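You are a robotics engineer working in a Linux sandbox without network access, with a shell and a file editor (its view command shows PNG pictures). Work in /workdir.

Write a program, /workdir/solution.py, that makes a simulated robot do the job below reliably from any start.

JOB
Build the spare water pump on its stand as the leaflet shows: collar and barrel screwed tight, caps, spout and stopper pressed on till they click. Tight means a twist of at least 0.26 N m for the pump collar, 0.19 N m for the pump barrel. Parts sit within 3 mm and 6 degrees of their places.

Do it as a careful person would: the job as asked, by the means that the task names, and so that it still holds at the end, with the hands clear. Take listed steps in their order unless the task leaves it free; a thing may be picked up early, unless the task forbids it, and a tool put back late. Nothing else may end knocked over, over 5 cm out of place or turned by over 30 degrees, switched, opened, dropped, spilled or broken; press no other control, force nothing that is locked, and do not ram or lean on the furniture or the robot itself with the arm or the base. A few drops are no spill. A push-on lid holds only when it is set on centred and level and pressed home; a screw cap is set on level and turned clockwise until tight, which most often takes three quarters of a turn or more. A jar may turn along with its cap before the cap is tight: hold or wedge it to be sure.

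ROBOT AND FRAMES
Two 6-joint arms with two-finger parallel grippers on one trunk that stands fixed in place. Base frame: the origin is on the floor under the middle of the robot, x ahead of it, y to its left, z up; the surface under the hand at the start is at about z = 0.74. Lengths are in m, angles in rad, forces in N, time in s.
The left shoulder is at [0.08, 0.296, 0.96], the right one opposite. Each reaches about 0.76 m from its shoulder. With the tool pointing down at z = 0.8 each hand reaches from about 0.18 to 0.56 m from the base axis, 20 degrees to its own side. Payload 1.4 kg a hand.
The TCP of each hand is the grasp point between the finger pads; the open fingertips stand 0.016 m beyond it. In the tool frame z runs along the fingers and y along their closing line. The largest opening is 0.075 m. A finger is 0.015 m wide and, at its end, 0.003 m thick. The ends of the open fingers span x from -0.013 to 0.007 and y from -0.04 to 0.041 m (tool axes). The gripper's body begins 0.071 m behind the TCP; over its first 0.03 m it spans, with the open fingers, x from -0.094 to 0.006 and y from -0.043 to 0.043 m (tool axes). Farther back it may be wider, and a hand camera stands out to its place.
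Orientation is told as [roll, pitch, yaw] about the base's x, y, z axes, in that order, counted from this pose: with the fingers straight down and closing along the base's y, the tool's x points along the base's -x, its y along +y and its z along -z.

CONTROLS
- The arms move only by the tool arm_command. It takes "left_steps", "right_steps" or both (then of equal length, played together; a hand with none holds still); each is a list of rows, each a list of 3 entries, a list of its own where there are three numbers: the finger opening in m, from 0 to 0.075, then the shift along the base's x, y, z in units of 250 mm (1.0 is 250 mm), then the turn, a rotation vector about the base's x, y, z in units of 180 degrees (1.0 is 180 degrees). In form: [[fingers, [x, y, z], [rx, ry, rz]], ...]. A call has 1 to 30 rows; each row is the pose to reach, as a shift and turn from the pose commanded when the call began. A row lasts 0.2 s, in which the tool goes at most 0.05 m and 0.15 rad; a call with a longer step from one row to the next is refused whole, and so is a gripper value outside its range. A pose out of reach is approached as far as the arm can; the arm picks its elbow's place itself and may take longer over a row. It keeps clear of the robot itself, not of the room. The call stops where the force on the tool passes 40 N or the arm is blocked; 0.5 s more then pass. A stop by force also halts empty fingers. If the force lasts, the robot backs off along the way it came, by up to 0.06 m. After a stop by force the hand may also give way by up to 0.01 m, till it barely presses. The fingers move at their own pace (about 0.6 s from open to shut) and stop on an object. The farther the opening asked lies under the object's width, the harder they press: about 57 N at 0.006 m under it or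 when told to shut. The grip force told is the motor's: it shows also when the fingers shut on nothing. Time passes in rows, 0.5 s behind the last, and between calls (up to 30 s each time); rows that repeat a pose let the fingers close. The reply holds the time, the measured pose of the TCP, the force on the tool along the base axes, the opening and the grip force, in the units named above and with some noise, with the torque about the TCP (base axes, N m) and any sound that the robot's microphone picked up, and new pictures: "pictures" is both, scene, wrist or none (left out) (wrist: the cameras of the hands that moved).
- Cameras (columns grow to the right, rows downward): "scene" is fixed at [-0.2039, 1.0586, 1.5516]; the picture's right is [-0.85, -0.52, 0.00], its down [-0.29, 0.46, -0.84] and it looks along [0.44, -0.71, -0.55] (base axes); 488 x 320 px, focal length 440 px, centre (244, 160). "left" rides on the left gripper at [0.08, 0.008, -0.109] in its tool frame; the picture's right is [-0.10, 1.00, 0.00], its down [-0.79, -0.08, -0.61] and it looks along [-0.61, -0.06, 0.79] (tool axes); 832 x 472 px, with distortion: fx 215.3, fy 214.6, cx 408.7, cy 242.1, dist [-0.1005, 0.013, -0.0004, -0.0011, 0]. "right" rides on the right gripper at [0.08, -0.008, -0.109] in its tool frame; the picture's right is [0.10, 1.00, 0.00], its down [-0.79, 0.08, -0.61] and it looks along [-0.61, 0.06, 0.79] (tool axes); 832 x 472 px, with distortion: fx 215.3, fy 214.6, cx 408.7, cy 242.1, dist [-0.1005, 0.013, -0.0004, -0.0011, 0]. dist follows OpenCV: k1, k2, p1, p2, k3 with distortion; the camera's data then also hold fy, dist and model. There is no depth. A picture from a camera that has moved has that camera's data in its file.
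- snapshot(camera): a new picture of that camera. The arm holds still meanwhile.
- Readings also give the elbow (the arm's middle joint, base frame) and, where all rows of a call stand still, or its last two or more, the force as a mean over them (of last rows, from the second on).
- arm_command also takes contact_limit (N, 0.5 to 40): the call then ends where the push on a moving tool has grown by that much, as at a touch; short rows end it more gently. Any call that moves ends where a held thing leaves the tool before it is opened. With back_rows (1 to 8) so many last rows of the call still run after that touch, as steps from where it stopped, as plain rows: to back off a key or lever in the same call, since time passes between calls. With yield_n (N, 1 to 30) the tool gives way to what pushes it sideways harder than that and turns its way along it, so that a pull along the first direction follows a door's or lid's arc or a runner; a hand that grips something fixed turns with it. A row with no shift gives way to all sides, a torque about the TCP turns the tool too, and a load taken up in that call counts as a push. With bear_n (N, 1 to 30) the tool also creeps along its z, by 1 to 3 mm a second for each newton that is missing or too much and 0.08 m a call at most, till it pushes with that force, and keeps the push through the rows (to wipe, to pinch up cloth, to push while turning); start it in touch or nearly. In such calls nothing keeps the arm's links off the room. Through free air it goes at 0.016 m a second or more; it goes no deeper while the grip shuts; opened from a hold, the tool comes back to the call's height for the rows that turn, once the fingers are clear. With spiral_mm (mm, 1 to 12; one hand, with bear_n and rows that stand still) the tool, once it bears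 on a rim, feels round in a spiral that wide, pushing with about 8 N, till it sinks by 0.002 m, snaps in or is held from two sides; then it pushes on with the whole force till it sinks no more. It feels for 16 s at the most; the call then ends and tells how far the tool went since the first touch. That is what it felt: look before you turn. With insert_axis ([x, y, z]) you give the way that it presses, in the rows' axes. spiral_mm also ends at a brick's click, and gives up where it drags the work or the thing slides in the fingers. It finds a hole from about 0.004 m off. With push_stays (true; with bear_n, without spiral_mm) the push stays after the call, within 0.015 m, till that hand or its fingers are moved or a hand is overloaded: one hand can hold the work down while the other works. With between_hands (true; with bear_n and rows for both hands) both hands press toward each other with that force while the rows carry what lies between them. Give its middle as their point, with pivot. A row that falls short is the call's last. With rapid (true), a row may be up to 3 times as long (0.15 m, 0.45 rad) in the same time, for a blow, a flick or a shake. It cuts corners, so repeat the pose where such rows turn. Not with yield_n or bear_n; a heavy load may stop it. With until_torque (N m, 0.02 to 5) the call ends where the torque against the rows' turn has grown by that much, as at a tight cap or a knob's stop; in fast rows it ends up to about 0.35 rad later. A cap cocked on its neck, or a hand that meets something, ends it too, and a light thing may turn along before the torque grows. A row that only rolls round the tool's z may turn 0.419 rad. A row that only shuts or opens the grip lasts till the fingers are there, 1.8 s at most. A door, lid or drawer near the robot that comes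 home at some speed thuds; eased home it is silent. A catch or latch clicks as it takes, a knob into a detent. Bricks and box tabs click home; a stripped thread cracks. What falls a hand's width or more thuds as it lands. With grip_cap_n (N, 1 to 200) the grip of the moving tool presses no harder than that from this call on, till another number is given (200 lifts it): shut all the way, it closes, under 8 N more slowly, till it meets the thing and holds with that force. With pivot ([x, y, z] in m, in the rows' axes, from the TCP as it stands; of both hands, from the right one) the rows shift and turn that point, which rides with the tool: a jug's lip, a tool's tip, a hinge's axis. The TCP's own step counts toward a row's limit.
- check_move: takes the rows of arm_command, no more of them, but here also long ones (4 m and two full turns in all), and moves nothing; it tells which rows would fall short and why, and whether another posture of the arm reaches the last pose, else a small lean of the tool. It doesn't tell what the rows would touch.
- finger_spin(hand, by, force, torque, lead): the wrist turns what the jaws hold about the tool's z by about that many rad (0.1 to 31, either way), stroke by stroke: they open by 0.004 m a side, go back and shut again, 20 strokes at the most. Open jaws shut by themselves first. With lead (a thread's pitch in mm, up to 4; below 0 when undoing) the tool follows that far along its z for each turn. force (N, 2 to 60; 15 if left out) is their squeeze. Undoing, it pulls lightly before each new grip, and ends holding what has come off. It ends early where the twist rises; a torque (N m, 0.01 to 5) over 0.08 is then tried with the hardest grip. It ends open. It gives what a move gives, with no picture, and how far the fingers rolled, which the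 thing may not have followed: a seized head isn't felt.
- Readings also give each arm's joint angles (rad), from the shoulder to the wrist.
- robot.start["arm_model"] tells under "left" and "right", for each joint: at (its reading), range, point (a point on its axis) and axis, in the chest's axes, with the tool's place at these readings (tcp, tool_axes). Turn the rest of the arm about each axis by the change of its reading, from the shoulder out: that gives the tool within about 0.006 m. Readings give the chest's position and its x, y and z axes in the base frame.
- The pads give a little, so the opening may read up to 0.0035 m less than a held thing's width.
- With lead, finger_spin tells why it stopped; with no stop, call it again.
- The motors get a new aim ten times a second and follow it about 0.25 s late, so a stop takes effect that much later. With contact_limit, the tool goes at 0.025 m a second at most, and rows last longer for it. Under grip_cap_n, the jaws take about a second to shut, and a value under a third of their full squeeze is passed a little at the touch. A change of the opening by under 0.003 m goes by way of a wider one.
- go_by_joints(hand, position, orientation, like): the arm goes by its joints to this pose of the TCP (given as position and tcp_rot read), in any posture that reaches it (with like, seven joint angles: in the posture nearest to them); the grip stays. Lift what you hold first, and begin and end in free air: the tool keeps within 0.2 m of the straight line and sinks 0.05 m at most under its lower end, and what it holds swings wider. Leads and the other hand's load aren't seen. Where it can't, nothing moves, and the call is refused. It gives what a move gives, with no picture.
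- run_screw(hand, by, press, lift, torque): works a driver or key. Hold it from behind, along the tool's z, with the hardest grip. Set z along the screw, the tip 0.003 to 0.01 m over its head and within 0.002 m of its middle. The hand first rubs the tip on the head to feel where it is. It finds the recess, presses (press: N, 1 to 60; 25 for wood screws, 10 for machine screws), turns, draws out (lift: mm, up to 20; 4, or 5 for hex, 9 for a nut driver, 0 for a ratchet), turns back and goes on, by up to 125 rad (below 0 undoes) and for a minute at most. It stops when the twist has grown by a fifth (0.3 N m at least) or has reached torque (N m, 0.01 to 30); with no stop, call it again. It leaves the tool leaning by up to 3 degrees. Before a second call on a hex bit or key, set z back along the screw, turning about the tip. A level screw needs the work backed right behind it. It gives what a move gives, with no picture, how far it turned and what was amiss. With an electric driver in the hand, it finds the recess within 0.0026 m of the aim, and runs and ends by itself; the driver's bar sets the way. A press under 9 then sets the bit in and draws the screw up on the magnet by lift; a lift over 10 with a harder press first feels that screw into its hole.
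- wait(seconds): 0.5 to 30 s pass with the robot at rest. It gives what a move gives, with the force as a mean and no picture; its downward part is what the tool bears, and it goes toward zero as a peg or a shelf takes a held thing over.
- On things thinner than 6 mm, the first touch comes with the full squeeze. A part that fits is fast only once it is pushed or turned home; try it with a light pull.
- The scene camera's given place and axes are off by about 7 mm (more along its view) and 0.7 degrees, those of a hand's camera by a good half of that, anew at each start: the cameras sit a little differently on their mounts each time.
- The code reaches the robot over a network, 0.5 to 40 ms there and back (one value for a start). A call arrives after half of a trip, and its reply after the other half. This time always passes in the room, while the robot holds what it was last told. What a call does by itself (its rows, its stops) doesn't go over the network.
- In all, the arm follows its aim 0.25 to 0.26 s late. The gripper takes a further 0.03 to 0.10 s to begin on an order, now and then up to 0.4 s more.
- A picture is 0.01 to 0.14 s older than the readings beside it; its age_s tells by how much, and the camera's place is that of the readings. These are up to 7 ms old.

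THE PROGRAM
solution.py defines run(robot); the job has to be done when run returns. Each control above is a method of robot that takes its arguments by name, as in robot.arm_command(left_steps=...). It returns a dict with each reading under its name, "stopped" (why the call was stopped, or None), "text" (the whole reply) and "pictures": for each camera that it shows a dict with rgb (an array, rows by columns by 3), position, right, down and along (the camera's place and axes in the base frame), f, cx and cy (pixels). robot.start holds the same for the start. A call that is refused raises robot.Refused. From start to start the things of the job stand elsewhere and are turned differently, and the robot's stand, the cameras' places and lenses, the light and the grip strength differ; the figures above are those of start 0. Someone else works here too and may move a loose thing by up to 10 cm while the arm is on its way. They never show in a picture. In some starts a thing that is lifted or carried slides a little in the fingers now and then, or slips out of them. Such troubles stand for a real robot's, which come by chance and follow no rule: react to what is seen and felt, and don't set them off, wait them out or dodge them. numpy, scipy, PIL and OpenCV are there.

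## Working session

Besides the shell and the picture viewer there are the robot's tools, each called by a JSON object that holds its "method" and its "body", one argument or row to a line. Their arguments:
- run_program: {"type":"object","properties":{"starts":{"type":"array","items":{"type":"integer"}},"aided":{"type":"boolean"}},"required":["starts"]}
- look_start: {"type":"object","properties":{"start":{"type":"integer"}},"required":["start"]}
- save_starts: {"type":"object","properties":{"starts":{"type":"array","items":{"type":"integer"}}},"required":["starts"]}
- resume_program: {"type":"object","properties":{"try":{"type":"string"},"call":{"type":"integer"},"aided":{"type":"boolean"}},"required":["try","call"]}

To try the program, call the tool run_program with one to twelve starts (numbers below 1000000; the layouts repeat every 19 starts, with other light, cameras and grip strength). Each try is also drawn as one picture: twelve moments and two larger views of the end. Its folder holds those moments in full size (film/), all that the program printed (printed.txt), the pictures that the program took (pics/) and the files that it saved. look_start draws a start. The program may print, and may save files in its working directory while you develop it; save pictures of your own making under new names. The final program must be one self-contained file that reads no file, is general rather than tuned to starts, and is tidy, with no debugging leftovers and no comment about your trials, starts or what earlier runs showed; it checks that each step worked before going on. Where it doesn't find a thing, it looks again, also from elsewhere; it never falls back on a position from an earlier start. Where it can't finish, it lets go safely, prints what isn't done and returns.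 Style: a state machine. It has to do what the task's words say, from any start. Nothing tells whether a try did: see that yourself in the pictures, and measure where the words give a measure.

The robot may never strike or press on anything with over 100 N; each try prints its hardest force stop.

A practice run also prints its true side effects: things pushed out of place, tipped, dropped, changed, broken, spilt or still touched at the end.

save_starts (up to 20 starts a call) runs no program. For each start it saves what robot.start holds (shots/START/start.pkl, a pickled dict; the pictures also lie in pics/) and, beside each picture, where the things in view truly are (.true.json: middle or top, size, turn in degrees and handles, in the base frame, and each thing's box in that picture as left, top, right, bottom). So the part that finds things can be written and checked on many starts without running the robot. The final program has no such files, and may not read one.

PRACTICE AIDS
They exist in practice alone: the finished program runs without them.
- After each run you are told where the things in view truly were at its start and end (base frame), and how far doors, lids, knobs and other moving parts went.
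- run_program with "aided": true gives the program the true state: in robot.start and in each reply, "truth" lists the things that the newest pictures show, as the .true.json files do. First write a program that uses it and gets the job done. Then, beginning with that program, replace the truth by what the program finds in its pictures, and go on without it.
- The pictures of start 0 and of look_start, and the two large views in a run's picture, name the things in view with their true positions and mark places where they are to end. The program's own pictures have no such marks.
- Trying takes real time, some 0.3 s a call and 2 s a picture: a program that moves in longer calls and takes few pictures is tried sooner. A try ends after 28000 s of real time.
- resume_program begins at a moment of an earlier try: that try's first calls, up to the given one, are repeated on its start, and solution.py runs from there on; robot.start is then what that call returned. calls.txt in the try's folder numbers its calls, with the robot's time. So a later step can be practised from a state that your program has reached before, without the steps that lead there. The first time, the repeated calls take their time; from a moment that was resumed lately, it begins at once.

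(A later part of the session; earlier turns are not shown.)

```bash
cd /workdir; cat src/40_arm* src/50_hand*
```

```text
# ---------------------------------------------------------------- arms

class Kinematics:
    """Closed-form kinematics of one arm. Joints: base, shoulder, elbow, wrist pitch, wrist yaw, roll."""

    UPPER, FORE, CRANK, WRIST, HAND, OFFSET = 0.264, 0.2523, 0.2402, 0.0741, 0.166, 0.044

    def __init__(self, model, chest):
        self.sign = -model["axis"][0][2]
        self.base = np.array([*model["point"][0][:2], model["point"][1][2]]) + chest
        self.low, self.high = np.delete(np.array(model["range"]), 2, 0).T
        self.low[2] = self.CRANK + 0.3

    def plane(self, base_angle):
        a = -self.sign * base_angle
        out, side = np.array([np.cos(a), np.sin(a), 0]), np.array([-np.sin(a), np.cos(a), 0])
        return side, lambda lean: np.sin(lean) * out + np.cos(lean) * UP

    def chain(self, q):
        """A point on each joint's axis, the axes, and the pose of the tool."""
        side, way = self.plane(q[0])
        shoulder = self.base + 0.02 * way(np.pi / 2)
        elbow = shoulder + self.UPPER * way(q[1])
        wrist = elbow + self.FORE * way(q[1] + q[2] - self.CRANK)
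        lean, yaw = q[1] + q[2] + q[3], self.sign * (q[4] - np.pi / 2)
        knuckle = wrist + self.WRIST * way(lean)
        z = way(lean) * np.cos(yaw) + side * np.sin(yaw)
        x = turn(-self.sign * q[5] * z) @ way(lean + np.pi / 2)
        tool = pose(np.column_stack([x, np.cross(z, x), z]), knuckle + self.HAND * z + self.OFFSET * x)
        axes = [-self.sign * UP, side, side, side, -self.sign * way(lean + np.pi / 2), -self.sign * z]
        return np.array([self.base, shoulder, elbow, wrist, knuckle, knuckle]), np.array(axes), tool

    def forward(self, q):
        return self.chain(q)[2]

    def links(self, q, first):
        """Points along the arm from one joint to the last, and in the motor that stands out from the wrist."""
        points, axes, _ = self.chain(q)
        motor = points[4] + 0.06 * self.sign * axes[4] + 0.1 * (points[3] - points[4])
        return np.vstack([np.linspace(a, b, 7) for a, b in zip(points[first:4], points[first + 1:])] + [motor])

    def joints(self, T):
        """Joint angles for a pose of the tool; beyond its reach the elbow bends the wrong way."""
        x, z = T[:3, 0], T[:3, 2]
        knuckle = T[:3, 3] - self.HAND * z - self.OFFSET * x - self.base
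        base = -self.sign * heading(knuckle)
        side, way = self.plane(base)
        lean = np.arctan2(z @ way(np.pi / 2), z[2]) % (2 * np.pi)
        wrist = knuckle - self.WRIST * way(lean)
        out, up = wrist @ way(np.pi / 2) - 0.02, wrist[2]
        cosine = max((out ** 2 + up ** 2 - self.UPPER ** 2 - self.FORE ** 2) / (2 * self.UPPER * self.FORE), -1)
        bend = np.arccos(cosine) if cosine < 1 else 4 * (1 - cosine)
        shoulder = np.arctan2(out, up) - np.arctan2(self.FORE * np.sin(bend), self.UPPER + self.FORE * np.cos(bend))
        front = way(lean + np.pi / 2)
        return np.array([base, shoulder, bend + self.CRANK, lean - shoulder - bend - self.CRANK,
                         np.pi / 2 + self.sign * np.arcsin(np.clip(z @ side, -1, 1)),
                         -self.sign * np.arctan2(x @ np.cross(z, front), x @ front)])

    def room(self, q):
        """How far the nearest joint is from its end; negative if it is past it."""
        return min((q - self.low).min(), (self.high - q).min())

    def within_reach(self, T):
        q = self.joints(T)
        return T if self.room(q) > 0.005 else self.forward(np.clip(q, self.low + 0.005, self.high - 0.005))


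class ArmError:
    """Where the tool truly is for given readings: a skewed mount, joint offsets and sag, all learned."""

    SIGMA = np.array([0.01] * 3 + [0.025] * 2 + [0.02, 0.025, 0.025, 0.05, 0.05, 0.04] + [0.001, 0.002, 0.005, 0.02])
    MASSES = (1.5, 1.0, 0.5, 0.9)

    def __init__(self, belief, kinematics):
        self.kinematics, self.values = kinematics, np.zeros(len(self.SIGMA))
        self.read = self.cached = None
        belief.add(self, self.SIGMA)

    def nudge(self, step):
        self.values, self.cached = self.values + step, None

    def note(self, read):
        self.read, self.cached = read, None

    def correct(self, read):
        """The true pose for a pose as read, and how it moves with each error."""
        points, axes, tool = self.kinematics.chain(self.kinematics.joints(read))
        weights = [(points[1] + points[2]) / 2, (points[2] + points[3]) / 2, points[4], points[4] + 0.07 * tool[:3, 2]]
        sag = np.array([sum(-9.8 * mass * np.cross(at - points[j], UP) @ axes[j]
                            for mass, at in zip(self.MASSES[j - 1:], weights[j - 1:])) for j in (1, 2, 3, 4)])
        angles = self.values[3:11] + np.r_[0, 0, 0, sag * self.values[11:], 0]
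        motion, twists = pose(t=self.values[:3]), []
        for point, axis, angle in zip([points[0], points[0], *points], [*np.eye(3)[:2], *axes], angles):
            moved = motion[:3, :3] @ axis
            twists.append(np.r_[np.cross(carry(motion, point), moved), moved])
            motion = motion @ about(point, axis * angle)
        twists = np.array(twists).T
        return motion @ read, np.hstack([np.eye(6)[:, :3], twists, twists[:, 3:7] * sag])

    def reading_for(self, true, rounds=5):
        read = true
        for _ in range(rounds):
            read = read @ inverse(self.correct(read)[0]) @ true
        return read

    def pose(self):
        self.cached = self.cached or self.correct(self.read)
        return self.cached[0]

    def rates(self):
        self.pose()
        rates = np.zeros((6, len(self.belief.spread)))
        rates[:, self.slot] = self.cached[1]
        return rates


class Setback(Exception):
    """A move or a step didn't go as planned."""


class Arm:
    """One arm: its frames in the belief, and its moves. Goals are true poses of the tool, aims are as read."""

    OPEN, NARROW = 0.075, 0.03
    SHAKE = np.array([0.006, 0.02, -0.02, 0.018, 0.016, 0.012])
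    LAG = np.array([[-0.005, -0.005, -0.003, -0.03, -0.03, -0.03], [0.005, 0.005, 0.008, 0.03, 0.03, 0.03]])

    def __init__(self, cell, side):
        start = cell.robot.start
        self.cell, self.side, self.opening, self.held, self.pinch = cell, side, self.OPEN, None, None
        self.kinematics = Kinematics(start["arm_model"][side], start["chest position"])
        self.error = ArmError(cell.belief, self.kinematics)
        self.tool, self.read = Frame(cell.belief, self.error), np.eye(4)
        self.fingers = Body(cell.belief, "fingers", finger_solids(self.OPEN), DARK, self.tool)
        self.hand = Body(cell.belief, "hand", hand_solids(self.OPEN), DARK, self.tool)
        self.note(start)
        self.aim, self.lag, self.free = self.read, np.zeros(6), None
        outward = np.sign(self.kinematics.base[1]) * 35 * DEG
        self.home = self.kinematics.joints(pose(hand_axes(outward, -0.3), self.kinematics.base * [1, 1, 0]
                                                + turn(outward * UP) @ [0.28, 0, 1.02]))
        self.mount = inverse(self.read) @ camera_pose(start["pictures"][side])
        self.camera = Frame(cell.belief, self.tool, self.mount, doubt(3, 3, 0.35, 0.35))

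    def note(self, reply):
        roll, pitch, yaw = reply[self.side + "_tcp_rot"]
        self.moved_to(pose(hand_axes(yaw, pitch, roll), reply[self.side + "_position"]))
        self.gap, self.force = reply[self.side + "_finger_gap"], np.array(reply[self.side + "_contact_force"])
        self.fingers.shape(finger_solids(round(self.gap, 4)))
        self.hand.shape(hand_solids(round(self.gap, 3)))

    def moved_to(self, read):
        change = inverse(self.read) @ read
        moved = np.linalg.norm(change[:3, 3]) / 0.1 + np.linalg.norm(rotvec(change[:3, :3])) / 0.5
        self.read = read
        self.error.note(read)
        if moved > 0.01:
            self.cell.belief.fade(self.tool, np.exp(-moved), doubt(0.6, 0.6, 0.1, 0.15))

    def pose(self):
        return self.tool.pose()

    def reading_for(self, goal):
        return self.error.reading_for(goal @ inverse(self.tool.local))

    def joints(self):
        return self.kinematics.joints(self.read)

    def joints_for(self, goal):
        return self.kinematics.joints(self.error.reading_for(goal, 1))

    def ahead(self, read):
        """The aim at which the soft arm comes to rest at a reading."""
        return pose(turn(self.lag[3:]) @ read[:3, :3], read[:3, 3] + self.lag[:3])

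    def aim_for(self, goal):
        return self.ahead(self.reading_for(goal))

    def call(self, aims, **options):
        """Send the arm through some aims. Tells why it ended short, if it did."""
        aims = [self.kinematics.within_reach(aim) for aim in aims]
        rows = [[min(self.opening, self.OPEN), list((T[:3, 3] - self.aim[:3, 3]) / 0.25),
                 list(rotvec(T[:3, :3] @ self.aim[:3, :3].T) / np.pi)] for T in aims]
        reply = self.cell.note(self.cell.robot.arm_command(**{self.side + "_steps": rows}, **options))
        self.cell.listen(self, reply["text"])
        stop = reply["stopped"] or ("out of reach" if "out of reach" in reply["text"] else None)
        self.aim = self.read if stop else aims[-1]
        if self.held and self.gap < 0.5 * STEPS[self.held.name].width:
            part = self.held
            self.cell.lose(part)
            raise Setback(f"the {part.name} slipped out of the fingers")
        return stop

    @staticmethod
    def line(start, end, stride=0.048, twist=0.145):
        step, spin = end[:3, 3] - start[:3, 3], rotvec(end[:3, :3] @ start[:3, :3].T)
        count = int(max(np.linalg.norm(step) / stride, np.linalg.norm(spin) / twist)) + 1
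        return [pose(turn(spin * k / count) @ start[:3, :3], start[:3, 3] + step * k / count)
                for k in range(1, count + 1)]

    def follow(self, aims, **options):
        """Like call, for any number of aims at any distance."""
        aims = [T for a, b in zip([self.aim] + aims, aims) for T in self.line(a, b)]
        while aims:
            turned = np.cumsum([np.linalg.norm(rotvec(a[:3, :3].T @ b[:3, :3])) for a, b in zip([self.aim] + aims, aims)])
            count = min(30, int((turned < 3.1).sum()))
            stop, aims = self.call(aims[:count], **options), aims[count:]
            if stop:
                return stop
        return None

    def go(self, aims):
        stop = self.follow(aims)
        if stop:
            raise Setback(f"the {self.side} arm was stopped: {stop}")

    def straight(self, goal, stride=0.012):
        self.go(self.line(self.aim, self.aim_for(goal), stride))

    def move(self, way):
        """Shift the hand; where it can't rise straight, the whole arm leans back."""
        aim = pose(t=way) @ self.aim
        if self.kinematics.room(self.kinematics.joints(aim)) < 0:
            aim = self.kinematics.forward(self.kinematics.joints(self.aim) - [0, way[2] / 0.42, 0, 0, 0, 0])
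        if way.any():
            aims = self.line(self.aim, aim, 0.005)
            self.go(self.shaken(aims, [0.5] * len(aims)) + aims[-1:])

    def shaken(self, aims, strengths):
        """Aims with all joints rocking about them, so that friction can't hold the joints back."""
        rows = []
        for k, (aim, strength) in enumerate(zip(aims, strengths)):
            signs = np.array([(-1) ** ((k + 1) // 2)] + 5 * [(-1) ** (k // 2)])
            rows.append(self.kinematics.forward(self.kinematics.joints(aim) + strength * self.SHAKE * signs))
        return rows

    def settle(self, goal, within=0.6 * MM, tries=2):
        """Come to rest at a goal in free air, learning how far the arm stays behind its aim."""
        wanted = self.reading_for(goal)
        for _ in range(tries):
            aim = self.ahead(wanted)
            aims = self.line(self.aim, aim, 0.006)[:-1]
            self.go(self.shaken(aims + [aim] * 12, [0.7] * len(aims) + list(np.linspace(1.05, 0.15, 12))) + [aim])
            miss = np.r_[(wanted - self.read)[:3, 3], rotvec(wanted[:3, :3] @ self.read[:3, :3].T)]
            if miss[2] < -9 * MM or np.hypot(*miss[:2]) > 10 * MM:
                raise Setback(f"something is in the way of the {self.side} hand")
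            gain = 0.4 + 0.3 * ramp(abs(miss) / ([MM] * 3 + [0.004] * 3), 1, 4)
            self.lag = np.clip(self.lag + gain * miss, *self.LAG)
            if np.linalg.norm(miss[:3] * [1, 1, 0.4]) < within:
                return

    def glide(self, goal, strength=0.75, rows=8):
        """Go a short way in touch with things, rocking slightly."""
        aims = self.line(self.aim, self.aim_for(goal), 0.002)
        aims += aims[-1:] * max(2, rows - len(aims))
        self.go(self.shaken(aims, [strength] * len(aims)) + aims[-1:])

    def rock(self, goal, radius):
        """Press lightly toward a goal while circling around it."""
        aim = self.aim_for(goal)
        aims = [pose(t=radius * turn(k * 15 * DEG * UP)[:, 0]) @ aim for k in range(24)] + [aim] * 4
        self.go(self.shaken(aims, [0.9] * len(aims)) + [aim])

    def relax(self, sink=0.0):
        """Stop pressing on whatever the hand touches, but for a slight push downward."""
        self.go(self.line(self.aim, lifted(self.ahead(self.read), -sink), 0.006))

    def grip(self, opening, **options):
        self.opening = opening
        self.call([self.aim] * 3, **options)

    def release(self, opening):
        """Open the fingers, but not against anything that stands beside them."""
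        before = self.gap
        self.grip(opening)
        if self.gap < min(opening, self.OPEN) - 3 * MM:
            self.grip((before + self.gap) / 2)

    def hold(self, part, point):
        """Note that the fingers have closed on a point of a part."""
        part.attach(self.tool)
        self.held, self.pinch = part, point
        self.centre(doubt(1 + abs(carry(part.local, point)[1]) / MM, 0.7, 1, 2))

    def centre(self, sigma):
        """The held part may have shifted by about sigma, but its axis is midway between the pads."""
        part, belief = self.held, self.cell.belief
        belief.loosen(part, sigma)
        points, across = self.pinch - np.outer([0, 0.02], UP), part.local[1, :3]
        rates = np.zeros((2, len(belief.spread)))
        rates[:, part.slot] = np.hstack([[across] * 2, np.cross(points, across)])
        belief.observe(rates, -carry(part.local, points)[:, 1], np.array([0.3, 0.6]) * MM)

    def calibrate(self, views):
        """Find where the camera sits on the hand: there the open fingers stand out dark in all views."""
        outline = views[0].outline(self.fingers)
        offsets = np.stack(np.meshgrid(*[np.arange(-15, 16, 1.5)] * 2, np.arange(-18, 19, 3)), -1).reshape(-1, 1, 3) * MM
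        pixels = views[0].local_pixels(carry(inverse(self.camera.pose()), outline.points) - offsets)
        light = sum(np.log(cv2.blur(np.float32(view.image).mean(2), (3, 3)) + 8) for view in views) / len(views)
        rise = sample(light, pixels + 1.5 * outline.normals) - sample(light, pixels - 1.5 * outline.normals)
        best = offsets[np.tanh(rise / 0.3).mean(1).argmax(), 0]
        self.camera.put(self.tool, self.camera.local @ pose(t=best), doubt(1.5, 2.5, 0.35, 0.35))

    def look(self):
        return self.view(self.cell.note(self.cell.robot.snapshot(camera=self.side)))

    def view(self, reply):
        picture = reply["pictures"][self.side]
        self.moved_to(camera_pose(picture) @ inverse(self.mount))
        return View(picture, self.camera)


class Cell:
    """The two arms and all that is known about the bench."""

    def __init__(self, robot):
        self.robot, self.belief, self.clicked, self.unseen = robot, Belief(), set(), 0
        self.arms = [Arm(self, side) for side in ("left", "right")]
        self.board = Body(self.belief, "board", BOARD, DARK, blur=0.25)
        self.holders = Body(self.belief, "holders", HOLDERS, LIGHT, self.board, blur=0.4)
        self.leaflet = Body(self.belief, "leaflet", LEAFLET, LIGHT, self.board, blur=2)
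        self.parts = {name: Part(self.belief, name, self.board) for name in STEPS}
        self.stand, self.readings = self.parts["stand"], {}
        self.note(robot.start)

    def note(self, reply):
        if "left_position" in reply or "right_position" in reply:
            self.readings = {**self.readings, **reply, "pictures": None, "text": ""}
            for arm in self.arms:
                arm.note(self.readings)
        return reply

    def listen(self, arm, text):
        """A snap tells that the part at hand has clicked on, a pop that it has come off again."""
        pressed = [part for part in self.pump() + [arm.held] if part and STEPS[part.name].joint == "pressed"]
        for sound in re.findall(r"\b(?:snap|pop)\b", text) if pressed else ():
            part = min(pressed, key=lambda part: (part is not arm.held, np.linalg.norm(part.place() - arm.pose()[:3, 3])))
            self.clicked = self.clicked | {part} if sound == "snap" else self.clicked - {part}

    def other(self, arm):
        return self.arms[arm is self.arms[0]]

    def loose(self):
        return [part for part in self.parts.values() if part.known and part.parent is self.board]

    def pump(self):
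        """The stand and what is on it."""
        return [part for part in self.parts.values() if self.stand.known and self.stand in (part, part.parent)]

    def things(self):
        return [body for body in (self.leaflet, self.holders, *self.parts.values())
                if body.known and (self.stand.known or body.parent is not self.stand)]

    def hands(self):
        return [body for arm in self.arms for body in (arm.fingers, arm.hand)]

    def floor(self, points, part=None):
        """The height of what lies under points, all in the board's frame: table, board or the stand's plate."""
        heights = np.where((abs(points[..., :2]) < BOARD_SIZE).all(-1), 0, TABLE - BOARD_TOP)
        if self.stand.known and part is not self.stand:
            local = carry(inverse(self.stand.pose()) @ self.board.pose(), points)
            heights[(abs(local[..., :2]) < PLATE[:2]).all(-1)] = PLATE[2]
        return heights

    def seat(self, part):
        """Where a part belongs: upright on the stand, over the part that takes it."""
        step = STEPS[part.name]
        host = self.parts[step.host]
        host = host.local if host.parent is self.stand else np.eye(4) if host is self.stand else (
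            inverse(self.stand.pose()) @ self.seat(host))
        place = pose(turn(heading(host[:, 0]) * UP), host[:3, 3]) @ SOCKETS.get(part.name, np.eye(4))
        return self.stand.pose() @ lifted(place, step.seat - place[2, 3])

    def lose(self, part):
        """Forget where a part is; its frame keeps the place where it was last."""
        part.attach(self.board)
        part.known = False
        for arm in self.arms:
            arm.held = None if arm.held is part else arm.held

    def sighting(self, view):
        colours = hues(view, self.board, self.hands() + self.pump())
        return [Sighting(view, self.board, self.hands(), colours)] if colours else []

    def study(self, arm, view, focus=(), count=6):
        """Fit the fingers, the bodies in focus and the largest others. Tells how well each shows, if at all."""
        blockers, eye = self.things() + self.hands(), view.camera.place()
        others = sorted((body for body in self.things() if body not in (*focus, self.leaflet)
                         and view.covers(carry(body.pose(), body.middle))),
                        key=lambda body: np.linalg.norm(body.place() - eye) / min(body.size, 0.05))
        shown = {}
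        for body in (arm.fingers, *others[:2], *focus, *others[2:]):
            if body in focus or len(shown) <= count:
                score = view.locate(body, blockers)
                shown.update({} if score is None else {body: score})
        view.fit([body for body, score in shown.items() if score > body.least], blockers)
        return shown

    def see(self, arm, focus=(), view=None):
        """Take a picture and learn from it. It is a setback if something in focus isn't at its place."""
        view = view or arm.look()
        shown, gone = self.study(arm, view, focus), []
        for part in self.loose():
            family = [body for body in (self.pump() if part is self.stand else [part]) if body in shown]
            if any(shown[body] > body.least for body in family):
                self.unseen *= part is not self.stand
            elif family and (part in focus or view.clear(part, self.things() + self.hands())) and self.trace(arm, view, part):
                print(f"The {part.name} was not at its place" + ("; found it again." if part.known else "."))
                gone.append(part)
        for part in set(gone) & {*focus, self.stand}:
            raise Setback(f"the {part.name} has moved")
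        return shown

    def trace(self, arm, view, part):
        """Look nearby for a part that doesn't show; tells if it's gone. The stand, often in shadow, gets some grace."""
        place, spread, part.known = part.local, self.belief.spread.copy(), False
        Finder(self, self.sighting(view)).search([part], place[:3, 3])
        if part is self.stand:
            self.unseen += 1
            if self.unseen < 4 and (not part.known or np.linalg.norm((part.local - place)[:3, 3]) < 0.01):
                part.local, self.belief.spread, part.known = place, spread, True
                return False
        if part.known:
            self.study(arm, view, [part], 0)
        part.misses.append(place[:3, 3])
        return True

    def examine(self, arm, part):
        """See a part that is to be picked; one that stands on an edge may lean over it."""
        view, spot = arm.look(), part.local[:3, 3] * [1, 1, 0]
        if part.parent is self.board and part.name not in ("stand", "spout") and tilt(part.local) < 30 * DEG:
            places = [place @ pose(turn(heading(part.local[:, 0]) * UP))
                      for place in Finder(self, []).poses(part, spot, part.rests[0])]
            if len(places) > 1 and view.choose(part, places, self.things() + self.hands(), 0.05):
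                self.belief.loosen(part, doubt(4, 1.5, 3, 2))
        return self.see(arm, [part], view)

    def inspect(self, arm, focus=()):
        """See how a part sits in the fingers: it may have slid down in them, or swung about the pads."""
        part, view = arm.held, arm.look()
        self.study(arm, view, count=0)
        down = -arm.pose()[2, :3] * [1, 0, 1]
        places = [pose(t=slide * MM * down) @ about(carry(part.local, arm.pinch), [0, angle * DEG, 0]) @ part.local
                  for slide in (0, 4, 8) for angle in range(-20, 21, 5)]
        if view.choose(part, places, self.things() + self.hands(), 0.15, 0.5, reach=2):
            print(f"The {part.name} has shifted in the fingers.")
            arm.centre(doubt(2, 2.5, 2.5, 2))
        else:
            arm.centre(doubt(0.7, 1.5, 0.6, 0.7))
        return self.see(arm, [*focus, part], view)

    def find_spin(self, arm, part):
        """See a part that has been turned on the pump."""
        view = arm.look()
        if not part.round:
            view.choose(part, [part.local @ pose(turn(angle * DEG * UP)) for angle in range(-84, 85, 8)],
                        self.things() + self.hands(), 0.06)
        return self.see(arm, [part], view)

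    def take_stock(self, shots):
        """Find everything from scratch in pictures that are kept with their arms and readings."""
        def replay():
            for arm, readings, reply in shots:
                self.note(readings)
                yield arm, arm.view(reply)
            self.note(now)

        now, sightings = self.readings, []
        for arm in () if self.leaflet.known else self.arms:
            arm.calibrate([view for owner, view in replay() if owner is arm])
        for arm, view in replay():
            self.study(arm, view)
            fit_board(view, self.board, self.hands())
            sightings += self.sighting(view)
        if not self.leaflet.known:
            self.leaflet.put(self.board, leaflet_guess(self.leaflet, sightings), doubt(12, 0.3, 0.1, 3))
        self.leaflet.known = self.holders.known = True
        Finder(self, sightings).search(self.parts.values())
        for arm in self.arms:
            self.belief.loosen(arm.error, 0.2 * ArmError.SIGMA)
            self.belief.loosen(arm.camera, doubt(0.5, 0.5, 0.1, 0.1))
        for arm, view in replay():
            self.study(arm, view, count=14)
            view.fit([self.leaflet], self.things() + self.hands(), (10, 7, 5, 4, 3, 2))
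```

```bash
cd /workdir; cat src/60_plan*
```

```text
# ---------------------------------------------------------------- keeping clear

class Shape:
    """The hand at an opening, and what it holds, as convex pieces in the tool's frame."""

    def __init__(self, gap, held=None):
        blocks = finger_solids(gap) + hand_solids(gap)
        if held:
            blocks.append(Block(carry(held.local, np.vstack([solid.hull for solid in held.solids])) / MM))
        planes = [np.unique(block.planes.round(6), axis=0) for block in blocks]
        self.planes = np.array([np.resize(piece, (max(map(len, planes)), 4)) for piece in planes])
        self.corners = np.vstack([block.hull for block in blocks])

    @staticmethod
    @functools.lru_cache(64)
    def empty(gap):
        return Shape(gap)

    def distances(self, points):
        return (self.planes[..., :3] @ points.T + self.planes[..., 3:]).max(1).min(0)


class Scene:
    """What one arm must keep clear of, as points. Each asks for some room and would like some more.

    The things in `close`, points in the base frame, are worked on and so may be come near."""

    TIGHT, WIDE, FAR = (0.3 * MM, 3 * MM), (3 * MM, 9 * MM), (12 * MM, 12 * MM)
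    LINK, HIGHEST = 0.05, BOARD_TOP + 0.088
    PLATFORM = grid(np.arange(0.165, 0.05, -0.02), np.arange(-0.47, 0.48, 0.01), 0.858).reshape(-1, 3)
    FENCE = np.vstack([np.linspace((*a, z), (*b, z), count) for z in np.arange(0, 0.18, 0.02)
                       for x, y in [(NEIGHBOUR[0], NEIGHBOUR[1] + 0.3 * z)]
                       for a, b, count in (((-0.7, 0.42), (x, 0.42), 60), ((x, 0.42), (x, y), 12), ((x, y), (0.7, y), 12))])
    RIM = BOARD[0].skin(3 * MM)[(abs(BOARD[0].skin(3 * MM)[:, :2]) > BOARD_SIZE - MM).any(1)]

    def __init__(self, cell, arm, without=(), close=()):
        self.arm, board, other = arm, cell.board.pose(), cell.other(arm)
        self.to_board = inverse(board)
        clouds = [(points, self.TIGHT) for points in (*close, carry(board, self.RIM))]
        for body in cell.things():
            if body is cell.leaflet:
                clouds.append((carry(body.pose(), body.skin * [1.2, 1, 1]), (7 * MM, 9 * MM)))
            elif body not in without and body is not arm.held:
                clouds.append((carry(body.pose(), body.skin), self.WIDE))
        columns = [each.kinematics.base * [1, 1, 0] + z * UP for each in cell.arms for z in np.arange(0.86, 1.02, 0.03)]
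        clouds += [(self.PLATFORM, self.FAR), (carry(board, self.FENCE), self.FAR),
                   (carry(other.pose(), hand_skin(round(other.gap, 2))), self.FAR),
                   (np.vstack([columns, other.kinematics.links(other.joints(), 1)]), (self.LINK + 0.01, 0.015))]
        self.points = np.vstack([points for points, _ in clouds])
        self.asked, self.liked = np.vstack([np.tile(room, (len(points), 1)) for points, room in clouds]).T
        self.tree = cKDTree(self.points)

    def room(self, tool, shape, joints, enough=1.0):
        """The clearance of the arm: 0 is the least that will do and 1 is ample."""
        local, reach = carry(inverse(tool), self.points), self.asked + enough * self.liked
        near = (np.maximum(shape.corners.min(0) - local, local - shape.corners.max(0)).max(1) < reach).nonzero()[0]
        corners = carry(self.to_board @ tool, shape.corners)
        floor = np.where((abs(corners[:, :2]) < BOARD_SIZE).all(1), 0, TABLE - BOARD_TOP)
        gaps, nearest = self.tree.query(self.arm.kinematics.links(joints, 2), distance_upper_bound=0.16)
        nearest = nearest[gaps < 1]
        return min(((shape.distances(local[near]) - self.asked[near]) / self.liked[near]).min(initial=enough),
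                   ((gaps[gaps < 1] - self.LINK - self.asked[nearest]) / self.liked[nearest]).min(initial=enough),
                   ((corners[:, 2] - floor).min() - self.TIGHT[0]) / self.TIGHT[1])


class Transit:
    """A way through free air, in straight stretches of the joints, above all that may stand on the bench."""

    def __init__(self, cell, arm):
        self.arm, self.scene = arm, Scene(cell, arm)
        self.shape = Shape(min(max(arm.gap, arm.opening), Arm.OPEN), arm.held)

    def probe(self, joints):
        """Where the hand is at these joint angles, its clearance, and its height over loose parts."""
        tool = self.arm.error.correct(self.arm.kinematics.forward(joints))[0]
        lowest = carry(tool, self.shape.corners)[:, 2].min()
        return tool, np.array([self.scene.room(tool, self.shape, joints, 5), (lowest - Scene.HIGHEST) / 0.012])

    def length(self, a, b):
        tools = [self.arm.kinematics.forward(q) for q in np.linspace(a, b, 4)]
        return sum(self.apart(*pair) for pair in zip(tools, tools[1:]))

    @staticmethod
    def apart(A, B):
        return np.linalg.norm(A[:3, 3] - B[:3, 3]) + 0.08 * np.linalg.norm(A[:3, :3] - B[:3, :3])

    def stretch(self, a, b, ends, care):
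        """Joint angles along a stretch, closer together near things; None if it comes too near."""
        length, done, path = self.length(a, b) + 1e-6, 0, []
        while True:
            tool, room = self.probe(a + (b - a) * done)
            wanted = np.min([spare - 0.25 + care * self.apart(tool, end) * np.array([25, 40]) for end, spare in ends], 0)
            if (room < np.minimum(wanted, [1.5 * care, 1])).any():
                return None
            path.append(a + (b - a) * done)
            if done == 1:
                return path[1:]
            done = min(1, done + np.interp(room[0], (0, 5), (0.007, 0.04)) / length)

    def stops(self, joints, tool):
        """Postures that lead away from an end: raised, leant back, drawn in, and moved aside."""
        home = self.arm.home
        return ([self.arm.joints_for(lifted(tool, height)) for height in (0.04, 0.09)]
                + [joints - [0, lean, 0, 0, 0, 0] for lean in (0.12, 0.3)]
                + [np.r_[joints[0], home[1:5], joints[5]], np.r_[joints[0], (joints + home)[1:5] / 2, joints[5]]]
                + [self.arm.joints_for(shift(*aside, 0.02) @ tool) for aside in 0.04 * np.vstack([np.eye(2), -np.eye(2)])])

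    def path(self, goal, cares=(1, 0.4, 0.1)):
        """The shortest chain of clear stretches, tried with less and less care; None if there is none."""
        nodes = [self.arm.joints(), self.arm.joints_for(goal)]
        ends = [self.probe(joints) for joints in nodes]
        nodes += [stop for joints, (tool, _) in zip(nodes, ends) for stop in self.stops(joints, tool)
                  if self.arm.kinematics.room(stop) > 0.03] + [self.arm.home]
        for care in cares:
            queue, paths = [(0, 0, 0, 0)], {}
            while queue and 1 not in paths:
                _, cost, node, parent = heapq.heappop(queue)
                stretch = None if node in paths else self.stretch(nodes[parent], nodes[node], ends, care) if node else []
                if stretch is not None:
                    paths[node] = paths.get(parent, []) + stretch
                    for onward in set(range(len(nodes))) - set(paths):
                        total = cost + self.length(nodes[node], nodes[onward]) + 0.03
                        heapq.heappush(queue, (total + self.length(nodes[onward], nodes[1]), total, onward, node))
            if 1 in paths:
                return paths[1]
        return None

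    def go(self, path):
        """Follow a path, and note the height at which the hand is free of what lies under its end."""
        aims = [self.arm.ahead(self.arm.kinematics.forward(joints)) for joints in path]
        self.arm.free = None
        self.arm.go(aims + aims[-1:])
        self.arm.free = self.arm.read[2, 3]


# ---------------------------------------------------------------- planning

SPINS = [pose(turn(k * 15 * DEG * UP)) for k in range(24)]
PITCHES = (0, 12, 24, 36, 44, 52, 65, 80, 100, 115, 130, 155, 180, -15, -50, -65, -100, -125)
Hold = namedtuple("Hold", "cost tool")


@functools.lru_cache(None)
def holds(part):
    """Ways to hold a part: poses of the tool in its frame. For a round part one direction stands for all."""
    step, found = STEPS[part.name], []
    points = [step.grip * UP] + [SPOUT_BEND] * (part.name == "spout")
    for point, pitch, spin in itertools.product(points, PITCHES, SPINS[:1] if part.round else SPINS):
        depth = PAD + 2.5 * MM * (abs(pitch) > 45 and step.width < 0.025)
        tool = pose(t=point) @ spin @ pose(hand_axes(0, -pitch * DEG)) @ shift(z=-depth)
        back = UP if abs(pitch) < 90 else -tool[:3, 2]
        skins = [carry(inverse(tool), part.skin - height * back) for height in (0, 0.01, 0.02, 0.03)]
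        if (Shape.empty(step.width).distances(skins[0]).min() > -0.2 * MM
                and Shape.empty(step.width + 0.012).distances(np.vstack(skins)).min() > 2.5 * MM):
            found.append(Hold(abs(pitch - 5) / 50 + 0.3 * (pitch < 0) + 0.5 * (point is SPOUT_BEND), tool))
    return found


class Stance(namedtuple("Stance", "cost arm hold site spin opening")):
    """How an arm takes or leaves a part at a site."""

    def target(self):
        return self.site.pose() @ self.spin

    def tool(self):
        return self.target() @ (inverse(self.arm.held.local) if self.arm.held else self.hold)

    def gate(self):
        """Where the move through free air ends."""
        return pose(t=self.site.way) @ self.tool()


def cost(option):
    return option.cost


def strain(kinematics, joints):
    """The cost of a posture: infinite if it's out of reach, small with a straight wrist."""
    room = kinematics.room(joints)
    return np.inf if room < 0.04 else (1 - ramp(room, 0.03, 0.3)) ** 2 + 0.2 * (joints[4] - np.pi / 2) ** 2 + 0.05 * joints[5] ** 2


class Site:
    """A place where a part is taken or left, in any of some spins, which have their prices.

    `pose` tells where it is as now believed; the hand comes and goes along `way`."""

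    OPENINGS = ((0.018, 0), (0.012, 0.15), (0.008, 0.4), (0.005, 1.0))

    def __init__(self, cell, part, pose, way, prices=None, close=None, seat=False, more=()):
        self.part, self.pose, self.way, self.seat, self.rated = part, pose, way, seat, {}
        self.prices = np.zeros(len(SPINS) if part.round else 1) if prices is None else prices
        without = [part] + (cell.pump() if close else [])
        self.scenes = {arm: Scene(cell, arm, without, [*(close or ()), *more]) for arm in cell.arms}
        self.screens = [cell.parts[name] for name in ("barrel", "push cap") if seat and part.name in SOCKETS]

    def rate(self, arm, tool):
        """The cost of having the tool there, and the opening to come with."""
        tools = [tool, lifted(tool, self.way[2] / 2), pose(t=self.way) @ tool]
        if tool[2, 2] > -0.1 or arm.kinematics.room(arm.kinematics.joints(tool)) < -0.15:
            return np.inf, 0
        joints = np.linspace(arm.joints_for(tools[0]), arm.joints_for(tools[2]), 3)
        posture, options = max(strain(arm.kinematics, q) for q in joints[::2]), [(np.inf, 0)]
        if self.screens and posture < np.inf:
            posture += 1.5 * hidden(carry(tool, arm.mount[:3, 3]), carry(self.pose(), [0.008 * UP]), self.screens)[0]
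        for extra, price in self.OPENINGS:
            opening, room = min(Arm.OPEN, STEPS[self.part.name].width + extra), 1
            if posture + price >= min(options)[0]:
                break
            for T, q in zip(tools, joints):
                room = min(room, self.scenes[arm].room(T, Shape.empty(opening), q)) if room > 0 else room
            options.append((posture + price + 2 * (1 - room) ** 2 if room > 0 else np.inf, opening))
        return min(options)

    def rating(self, arm, tool):
        key = arm, np.rint(tool * 1e4).astype(int).tobytes()
        if key not in self.rated:
            self.rated[key] = self.rate(arm, tool)
        return self.rated[key]

    def stance(self, arm, hold):
        place, best = self.pose(), Stance(np.inf, arm, hold, self, None, 0)
        for spin, price in zip(SPINS, self.prices):
            if price < best.cost:
                rating, opening = self.rating(arm, place @ spin @ hold)
                best = min(best, Stance(price + rating, arm, hold, self, spin, opening), key=cost)
        return best


Leg = namedtuple("Leg", "cost start end")
Stroke = namedtuple("Stroke", "cost stance sweep")


class Planner:
    """Chooses arms, holds, places to put things down, and places to look from."""

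    RELAY, NEAR = 2.5, 0.405
    SPOTS = grid(np.arange(-0.39, 0.4, 0.015), np.arange(-0.135, 0.14, 0.015)).reshape(-1, 3)

    def __init__(self, cell):
        self.cell, self.spurned = cell, Counter()

    def reaches(self, points):
        """How far points of the board are from each arm's base."""
        points = carry(self.cell.board.pose(), points)
        return np.stack([np.linalg.norm((points - arm.kinematics.base)[..., :2], axis=-1) for arm in self.cell.arms])

    def pump_skin(self, without):
        return [carry(part.pose(), part.skin) for part in self.cell.pump() if part is not without]

    def source(self, part, more=()):
        top = carry(part.pose(), part.skin)[:, 2].max() - carry(part.pose(), STEPS[part.name].grip * UP)[2]
        if part.parent is self.cell.stand:
            top = max(top, STEPS[part.name].mouth - part.local[2, 3] - 0.01)
        return Site(self.cell, part, part.pose, (top + 0.028) * UP,
                    close=self.pump_skin(part) if part.parent is self.cell.stand else None, more=more)

    def seat(self, part, stand=None, collar=None, prices=None):
        """The part's place on the pump; given poses of the stand and the collar, on the pump as it will be."""
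        cell, step = self.cell, STEPS[part.name]
        close, place = self.pump_skin(part), lambda: lifted(cell.seat(part), step.early)
        if stand is not None:
            future = stand @ collar
            close = [carry(lifted(future, STEPS[name].seat), cell.parts[name].skin) for name in ("collar", "barrel", "push cap")]
            place = lambda: lifted(future @ SOCKETS[part.name], step.seat - SOCKETS[part.name][2, 3])
        way = (step.mouth - step.seat - step.early + 0.022) * UP
        if part.name in SOCKETS:
            way = way + 0.012 * place()[:3, :3] @ unit(SOCKETS[part.name][:3, 3] * [1, 1, 0])
        return Site(cell, part, place, way, prices, close, seat=True)

    def spin_prices(self, stand):
        """What it will cost to fit the spout and the stopper, for each spin of the collar."""
        spout, stopper = (self.cell.parts[name] for name in SOCKETS)
        starts = self.starts(spout) if spout.known else self.anyhow(spout)
        costs = np.repeat([self.direct(starts, [self.seat(spout, stand, spin)]).cost
                           + self.direct(self.anyhow(stopper), [self.seat(stopper, stand, spin)]).cost
                           for spin in SPINS[::2]], 2).clip(0, 20)
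        costs = np.array([np.roll(costs, k) for k in (0, 1, -1)])
        return (costs.max(0) + costs.mean(0)) / 2

    def anyhow(self, part):
        return [Stance(hold.cost + 0.5 * self.spurned[arm, id(hold.tool)], arm, hold.tool, None, None, 0)
                for arm in self.cell.arms for hold in holds(part)]

    def starts(self, part, site=None):
        """The ways to take the part where it is, or at a site; if it's held, the way that it is held."""
        held = [Stance(0, arm, inverse(part.local), None, None, 0) for arm in self.cell.arms if arm.held is part]
        if held and not site:
            return held
        site = site or self.source(part)
        stances = [(site.stance(way.arm, way.hold), way.cost) for way in self.anyhow(part)]
        return [stance._replace(cost=stance.cost + price) for stance, price in stances if stance.cost < np.inf]

    @staticmethod
    def direct(starts, sites):
        """The cheapest way from any of the starts to any of the sites, without letting go."""
        best = Leg(np.inf, None, None)
        for start in sorted(starts, key=cost):
            for site in sites if start.cost < best.cost else ():
                end = site.stance(start.arm, start.hold)
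                best = min(best, Leg(start.cost + end.cost, start, end), key=cost)
        return best

    def spots(self, part, rest, avoid, count):
        """Free places for a part to rest on, well within reach of the arms and outside a polygon."""
        cell, size = self.cell, np.linalg.norm(carry(rest, part.skin)[:, :2], axis=1).max()
        taken = np.vstack([carry(body.local, body.skin) for body in cell.loose() + [cell.holders] if body is not part])
        free = cKDTree(taken[:, :2]).query(self.SPOTS[:, :2])[0] - size
        floors = cell.floor(self.SPOTS[:, None] + (size + 0.008) * Finder.RING)
        near, far = np.sort(self.reaches(self.SPOTS), axis=0)
        costs = (20 * np.maximum(far - 0.46, 0) + 3 * (1 - ramp(free, 0.012, 0.07)) ** 2 + 10 * np.maximum(0.3 - near, 0)
                 + 3 * ramp(np.linalg.norm(self.SPOTS - cell.stand.local[:3, 3], axis=1), 0.19, 0.11))
        costs[(free < 0.012) | (np.ptp(floors, axis=1) > 0) | (near > 0.5)
              | (carry(cell.board.pose(), self.SPOTS)[:, 0] < 0.235)] = np.inf
        if avoid is not None:
            costs[outside(avoid, self.SPOTS) < size + 0.03] = np.inf
        places = []
        while len(places) < count and costs.min() < np.inf:
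            places.append(pose(t=self.SPOTS[costs.argmin()] + floors[costs.argmin(), 0] * UP))
            costs[np.linalg.norm(self.SPOTS - places[-1][:3, 3], axis=1) < 0.07] = np.inf
        return places

    def spot(self, part, place):
        return Site(self.cell, part, lambda: self.cell.board.pose() @ place, 0.035 * UP)

    def stopovers(self, part, avoid=None):
        """Lists of sites to put a part down at: first upright ones, then those where it lies on its side."""
        for rest in (rest for rest in part.rests if rest[2, 2] > -0.8):
            upright = rest is part.rests[0]
            places = [SPOUT_HOLDER] if upright and part.name == "spout" else [
                place @ spin @ rest for place in self.spots(part, rest, avoid, 6 if upright else 3)
                for spin in (SPINS[:1] if upright and part.round else SPINS[::3])]
            yield [self.spot(part, place) for place in places]

    def route(self, part, prices=None):
        """The first leg of the part's way to its seat: straight there, or to where it is taken anew."""
        starts, seat = self.starts(part), self.seat(part, prices=prices)
        best = self.direct(starts, [seat])
        for sites in self.stopovers(part) if starts and best.cost > 2 * self.RELAY else ():
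            for site in sites:
                leg = self.direct(starts, [site])
                if leg.cost + self.RELAY < best.cost:
                    onward = self.direct(self.starts(part, site), [seat])
                    best = min(best, leg._replace(cost=leg.cost + self.RELAY + onward.cost), key=cost)
            if best.cost < np.inf:
                break
        return best

    def aside(self, part, avoid=None):
        """A leg that takes the part to any free place."""
        starts = self.starts(part)
        legs = (self.direct(starts, sites) for sites in self.stopovers(part, avoid))
        return next((leg for leg in legs if leg.end), Leg(np.inf, None, None))

    def hemmed(self, parts):
        """Those of the parts that will be hard to take once the ones before them are on the pump."""
        cell = self.cell
        for k, part in enumerate(parts):
            if k and part in cell.loose() and part.name != "spout" and np.hypot(*(part.place() - cell.stand.place())[:2]) < 0.25:
                grown = [carry(cell.seat(earlier) @ shift(*aside), earlier.skin[::3]) for earlier in parts[:k]
                         for aside in 5 * MM * np.vstack([np.eye(3), -np.eye(2, 3)])]
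                if min(map(cost, self.starts(part, self.source(part, grown))), default=np.inf) > 2.5:
                    yield part

    def workable(self):
        """Whether an arm can screw on the stand where it is, and reach both sockets."""
        stand = self.cell.stand
        return self.reaches(stand.local[:3, 3]).min() < self.NEAR + 0.025 and self.spin_prices(stand.pose()).min() < 8

    def lane(self, place):
        """The polygon that the stand's plate sweeps on its way to a place."""
        corners = self.cell.stand.solids[1].hull
        return ConvexHull(np.vstack([carry(T, corners) for T in (self.cell.stand.local, place)])[:, :2]).equations

    def berths(self):
        """Places for the stand within good reach, best first, with the parts that are in the way."""
        cell, stand, options = self.cell, self.cell.stand, []
        near, far = np.sort(self.reaches(self.SPOTS), axis=0)
        skins = {body: carry(body.local, body.skin[::5]) for body in cell.loose() + [cell.holders] if body is not stand}
        for point, reach in zip(self.SPOTS[(near < self.NEAR) & (near > 0.31)], far[(near < self.NEAR) & (near > 0.31)]):
            place = pose(stand.local[:3, :3], point)
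            lane = self.lane(place)
            blockers = [body for body, skin in skins.items() if outside(lane, skin).min() < 0.012
                        or np.linalg.norm((skin - point)[:, :2], axis=1).min() < 0.075]
            if ((abs(carry(place, stand.solids[1].hull)[:, :2]) < BOARD_SIZE - 5 * MM).all()
                    and not {cell.holders, cell.parts["spout"]} & set(blockers)):
                options.append((len(blockers) + 5 * np.linalg.norm(point - stand.local[:3, 3]) + 6 * reach, place, blockers))
        return [option[1:] for option in sorted(options, key=lambda option: option[0])]

    def shove(self, place):
        """A leg that slides the stand to a place without turning it."""
        stand = self.cell.stand
        return self.direct(self.starts(stand), [self.spot(stand, place)])

    @staticmethod
    def rise(part):
        """How far the open hand must rise before it turns back around a screwed part."""
        return 0.0 * UP if part.round else 0.034 * UP

    def stroke(self, part):
        """Where to grip a part from above so that it can be turned clockwise as far as possible."""
        def level():
            return self.cell.stand.pose() @ pose(turn(heading(part.local[:, 0]) * UP), part.local[:3, 3])

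        site, turning = (Site(self.cell, part, level, way, close=self.pump_skin(part)) for way in (0.034 * UP, self.rise(part)))
        options = []
        for arm, hold, spin in itertools.product(self.cell.arms, holds(part), SPINS if part.round else SPINS[:1]):
            rating, opening = site.rating(arm, level() @ spin @ hold.tool) if hold.tool[2, 2] < -0.999 else (np.inf, 0)
            steps = 0
            while steps < 12 and rating < np.inf > turning.rating(arm, level() @ spin @ SPINS[-steps - 1] @ hold.tool)[0]:
                steps += 1
            if steps > 2:
                options.append(Stroke(rating - steps + 20 * np.linalg.norm(arm.pose()[:3, 3] - part.place()),
                                      Stance(0, arm, hold.tool, site, spin, opening), steps * 15 * DEG))
        if not options:
            raise Setback(f"no arm can turn the {part.name}")
        return min(options, key=cost)

    def lookouts(self, arm, point, avoid, partner):
        """Poses from which an arm sees a point well, across the line of sight from `partner`; the best come first."""
        cell, other = self.cell, self.cell.other(arm)
        across, options = heading(partner - point), []
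        for bearing, distance, height, (aside, dip) in itertools.product(
                np.arange(24) * 15 * DEG, (0.22, 0.27, 0.33), np.array([15, 28, 45]) * DEG,
                ((0, 70), (-0.65, 70), (0.65, 70), (-0.65, 48), (0.65, 48))):
            axes = hand_axes(bearing + np.pi + aside, height - dip * DEG)
            eye = point + distance * turn(bearing * UP) @ [np.cos(height), 0, np.sin(height)]
            tool = pose(axes, eye - axes @ arm.mount[:3, 3])
            joints = arm.kinematics.joints(tool)
            price = (strain(arm.kinematics, joints) + 0.6 * abs(joints - arm.home)[0] + 12 * distance + height
                     + 2.2 * np.cos(bearing - across) ** 2 + 0.3 * abs(aside))
            options += [Hold(price, tool)] if price < np.inf else []
        scene, shape, found = Scene(cell, arm, close=avoid), Shape.empty(round(max(arm.gap, Arm.NARROW), 3)), []
        around = point + 0.012 * np.vstack([np.eye(3), -np.eye(3)])
        blockers = [body for body in cell.things() + [other.fingers, other.hand] if body is not other.held]
        for price, tool in sorted(options, key=cost):
            joints, eye = arm.joints_for(tool), carry(tool, arm.mount[:3, 3])
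            if (arm.kinematics.room(joints) > 0.05 and carry(tool, shape.corners)[:, 2].min() > Scene.HIGHEST + 0.02
                    and scene.room(tool, shape, joints, 2.5) >= 2.5):
                found.append(Hold(price + 6 * hidden(eye, around + 0.03 * unit(eye - point), blockers).mean(), tool))
            if len(found) > 8 and sorted(found, key=cost)[8].cost < price:
                break
        return [option.tool for option in sorted(found, key=cost)]


def outside(polygon, points):
    """How far points lie outside a convex polygon, seen from above."""
    return (points[:, :2] @ polygon[:, :2].T + polygon[:, 2]).max(1)
```

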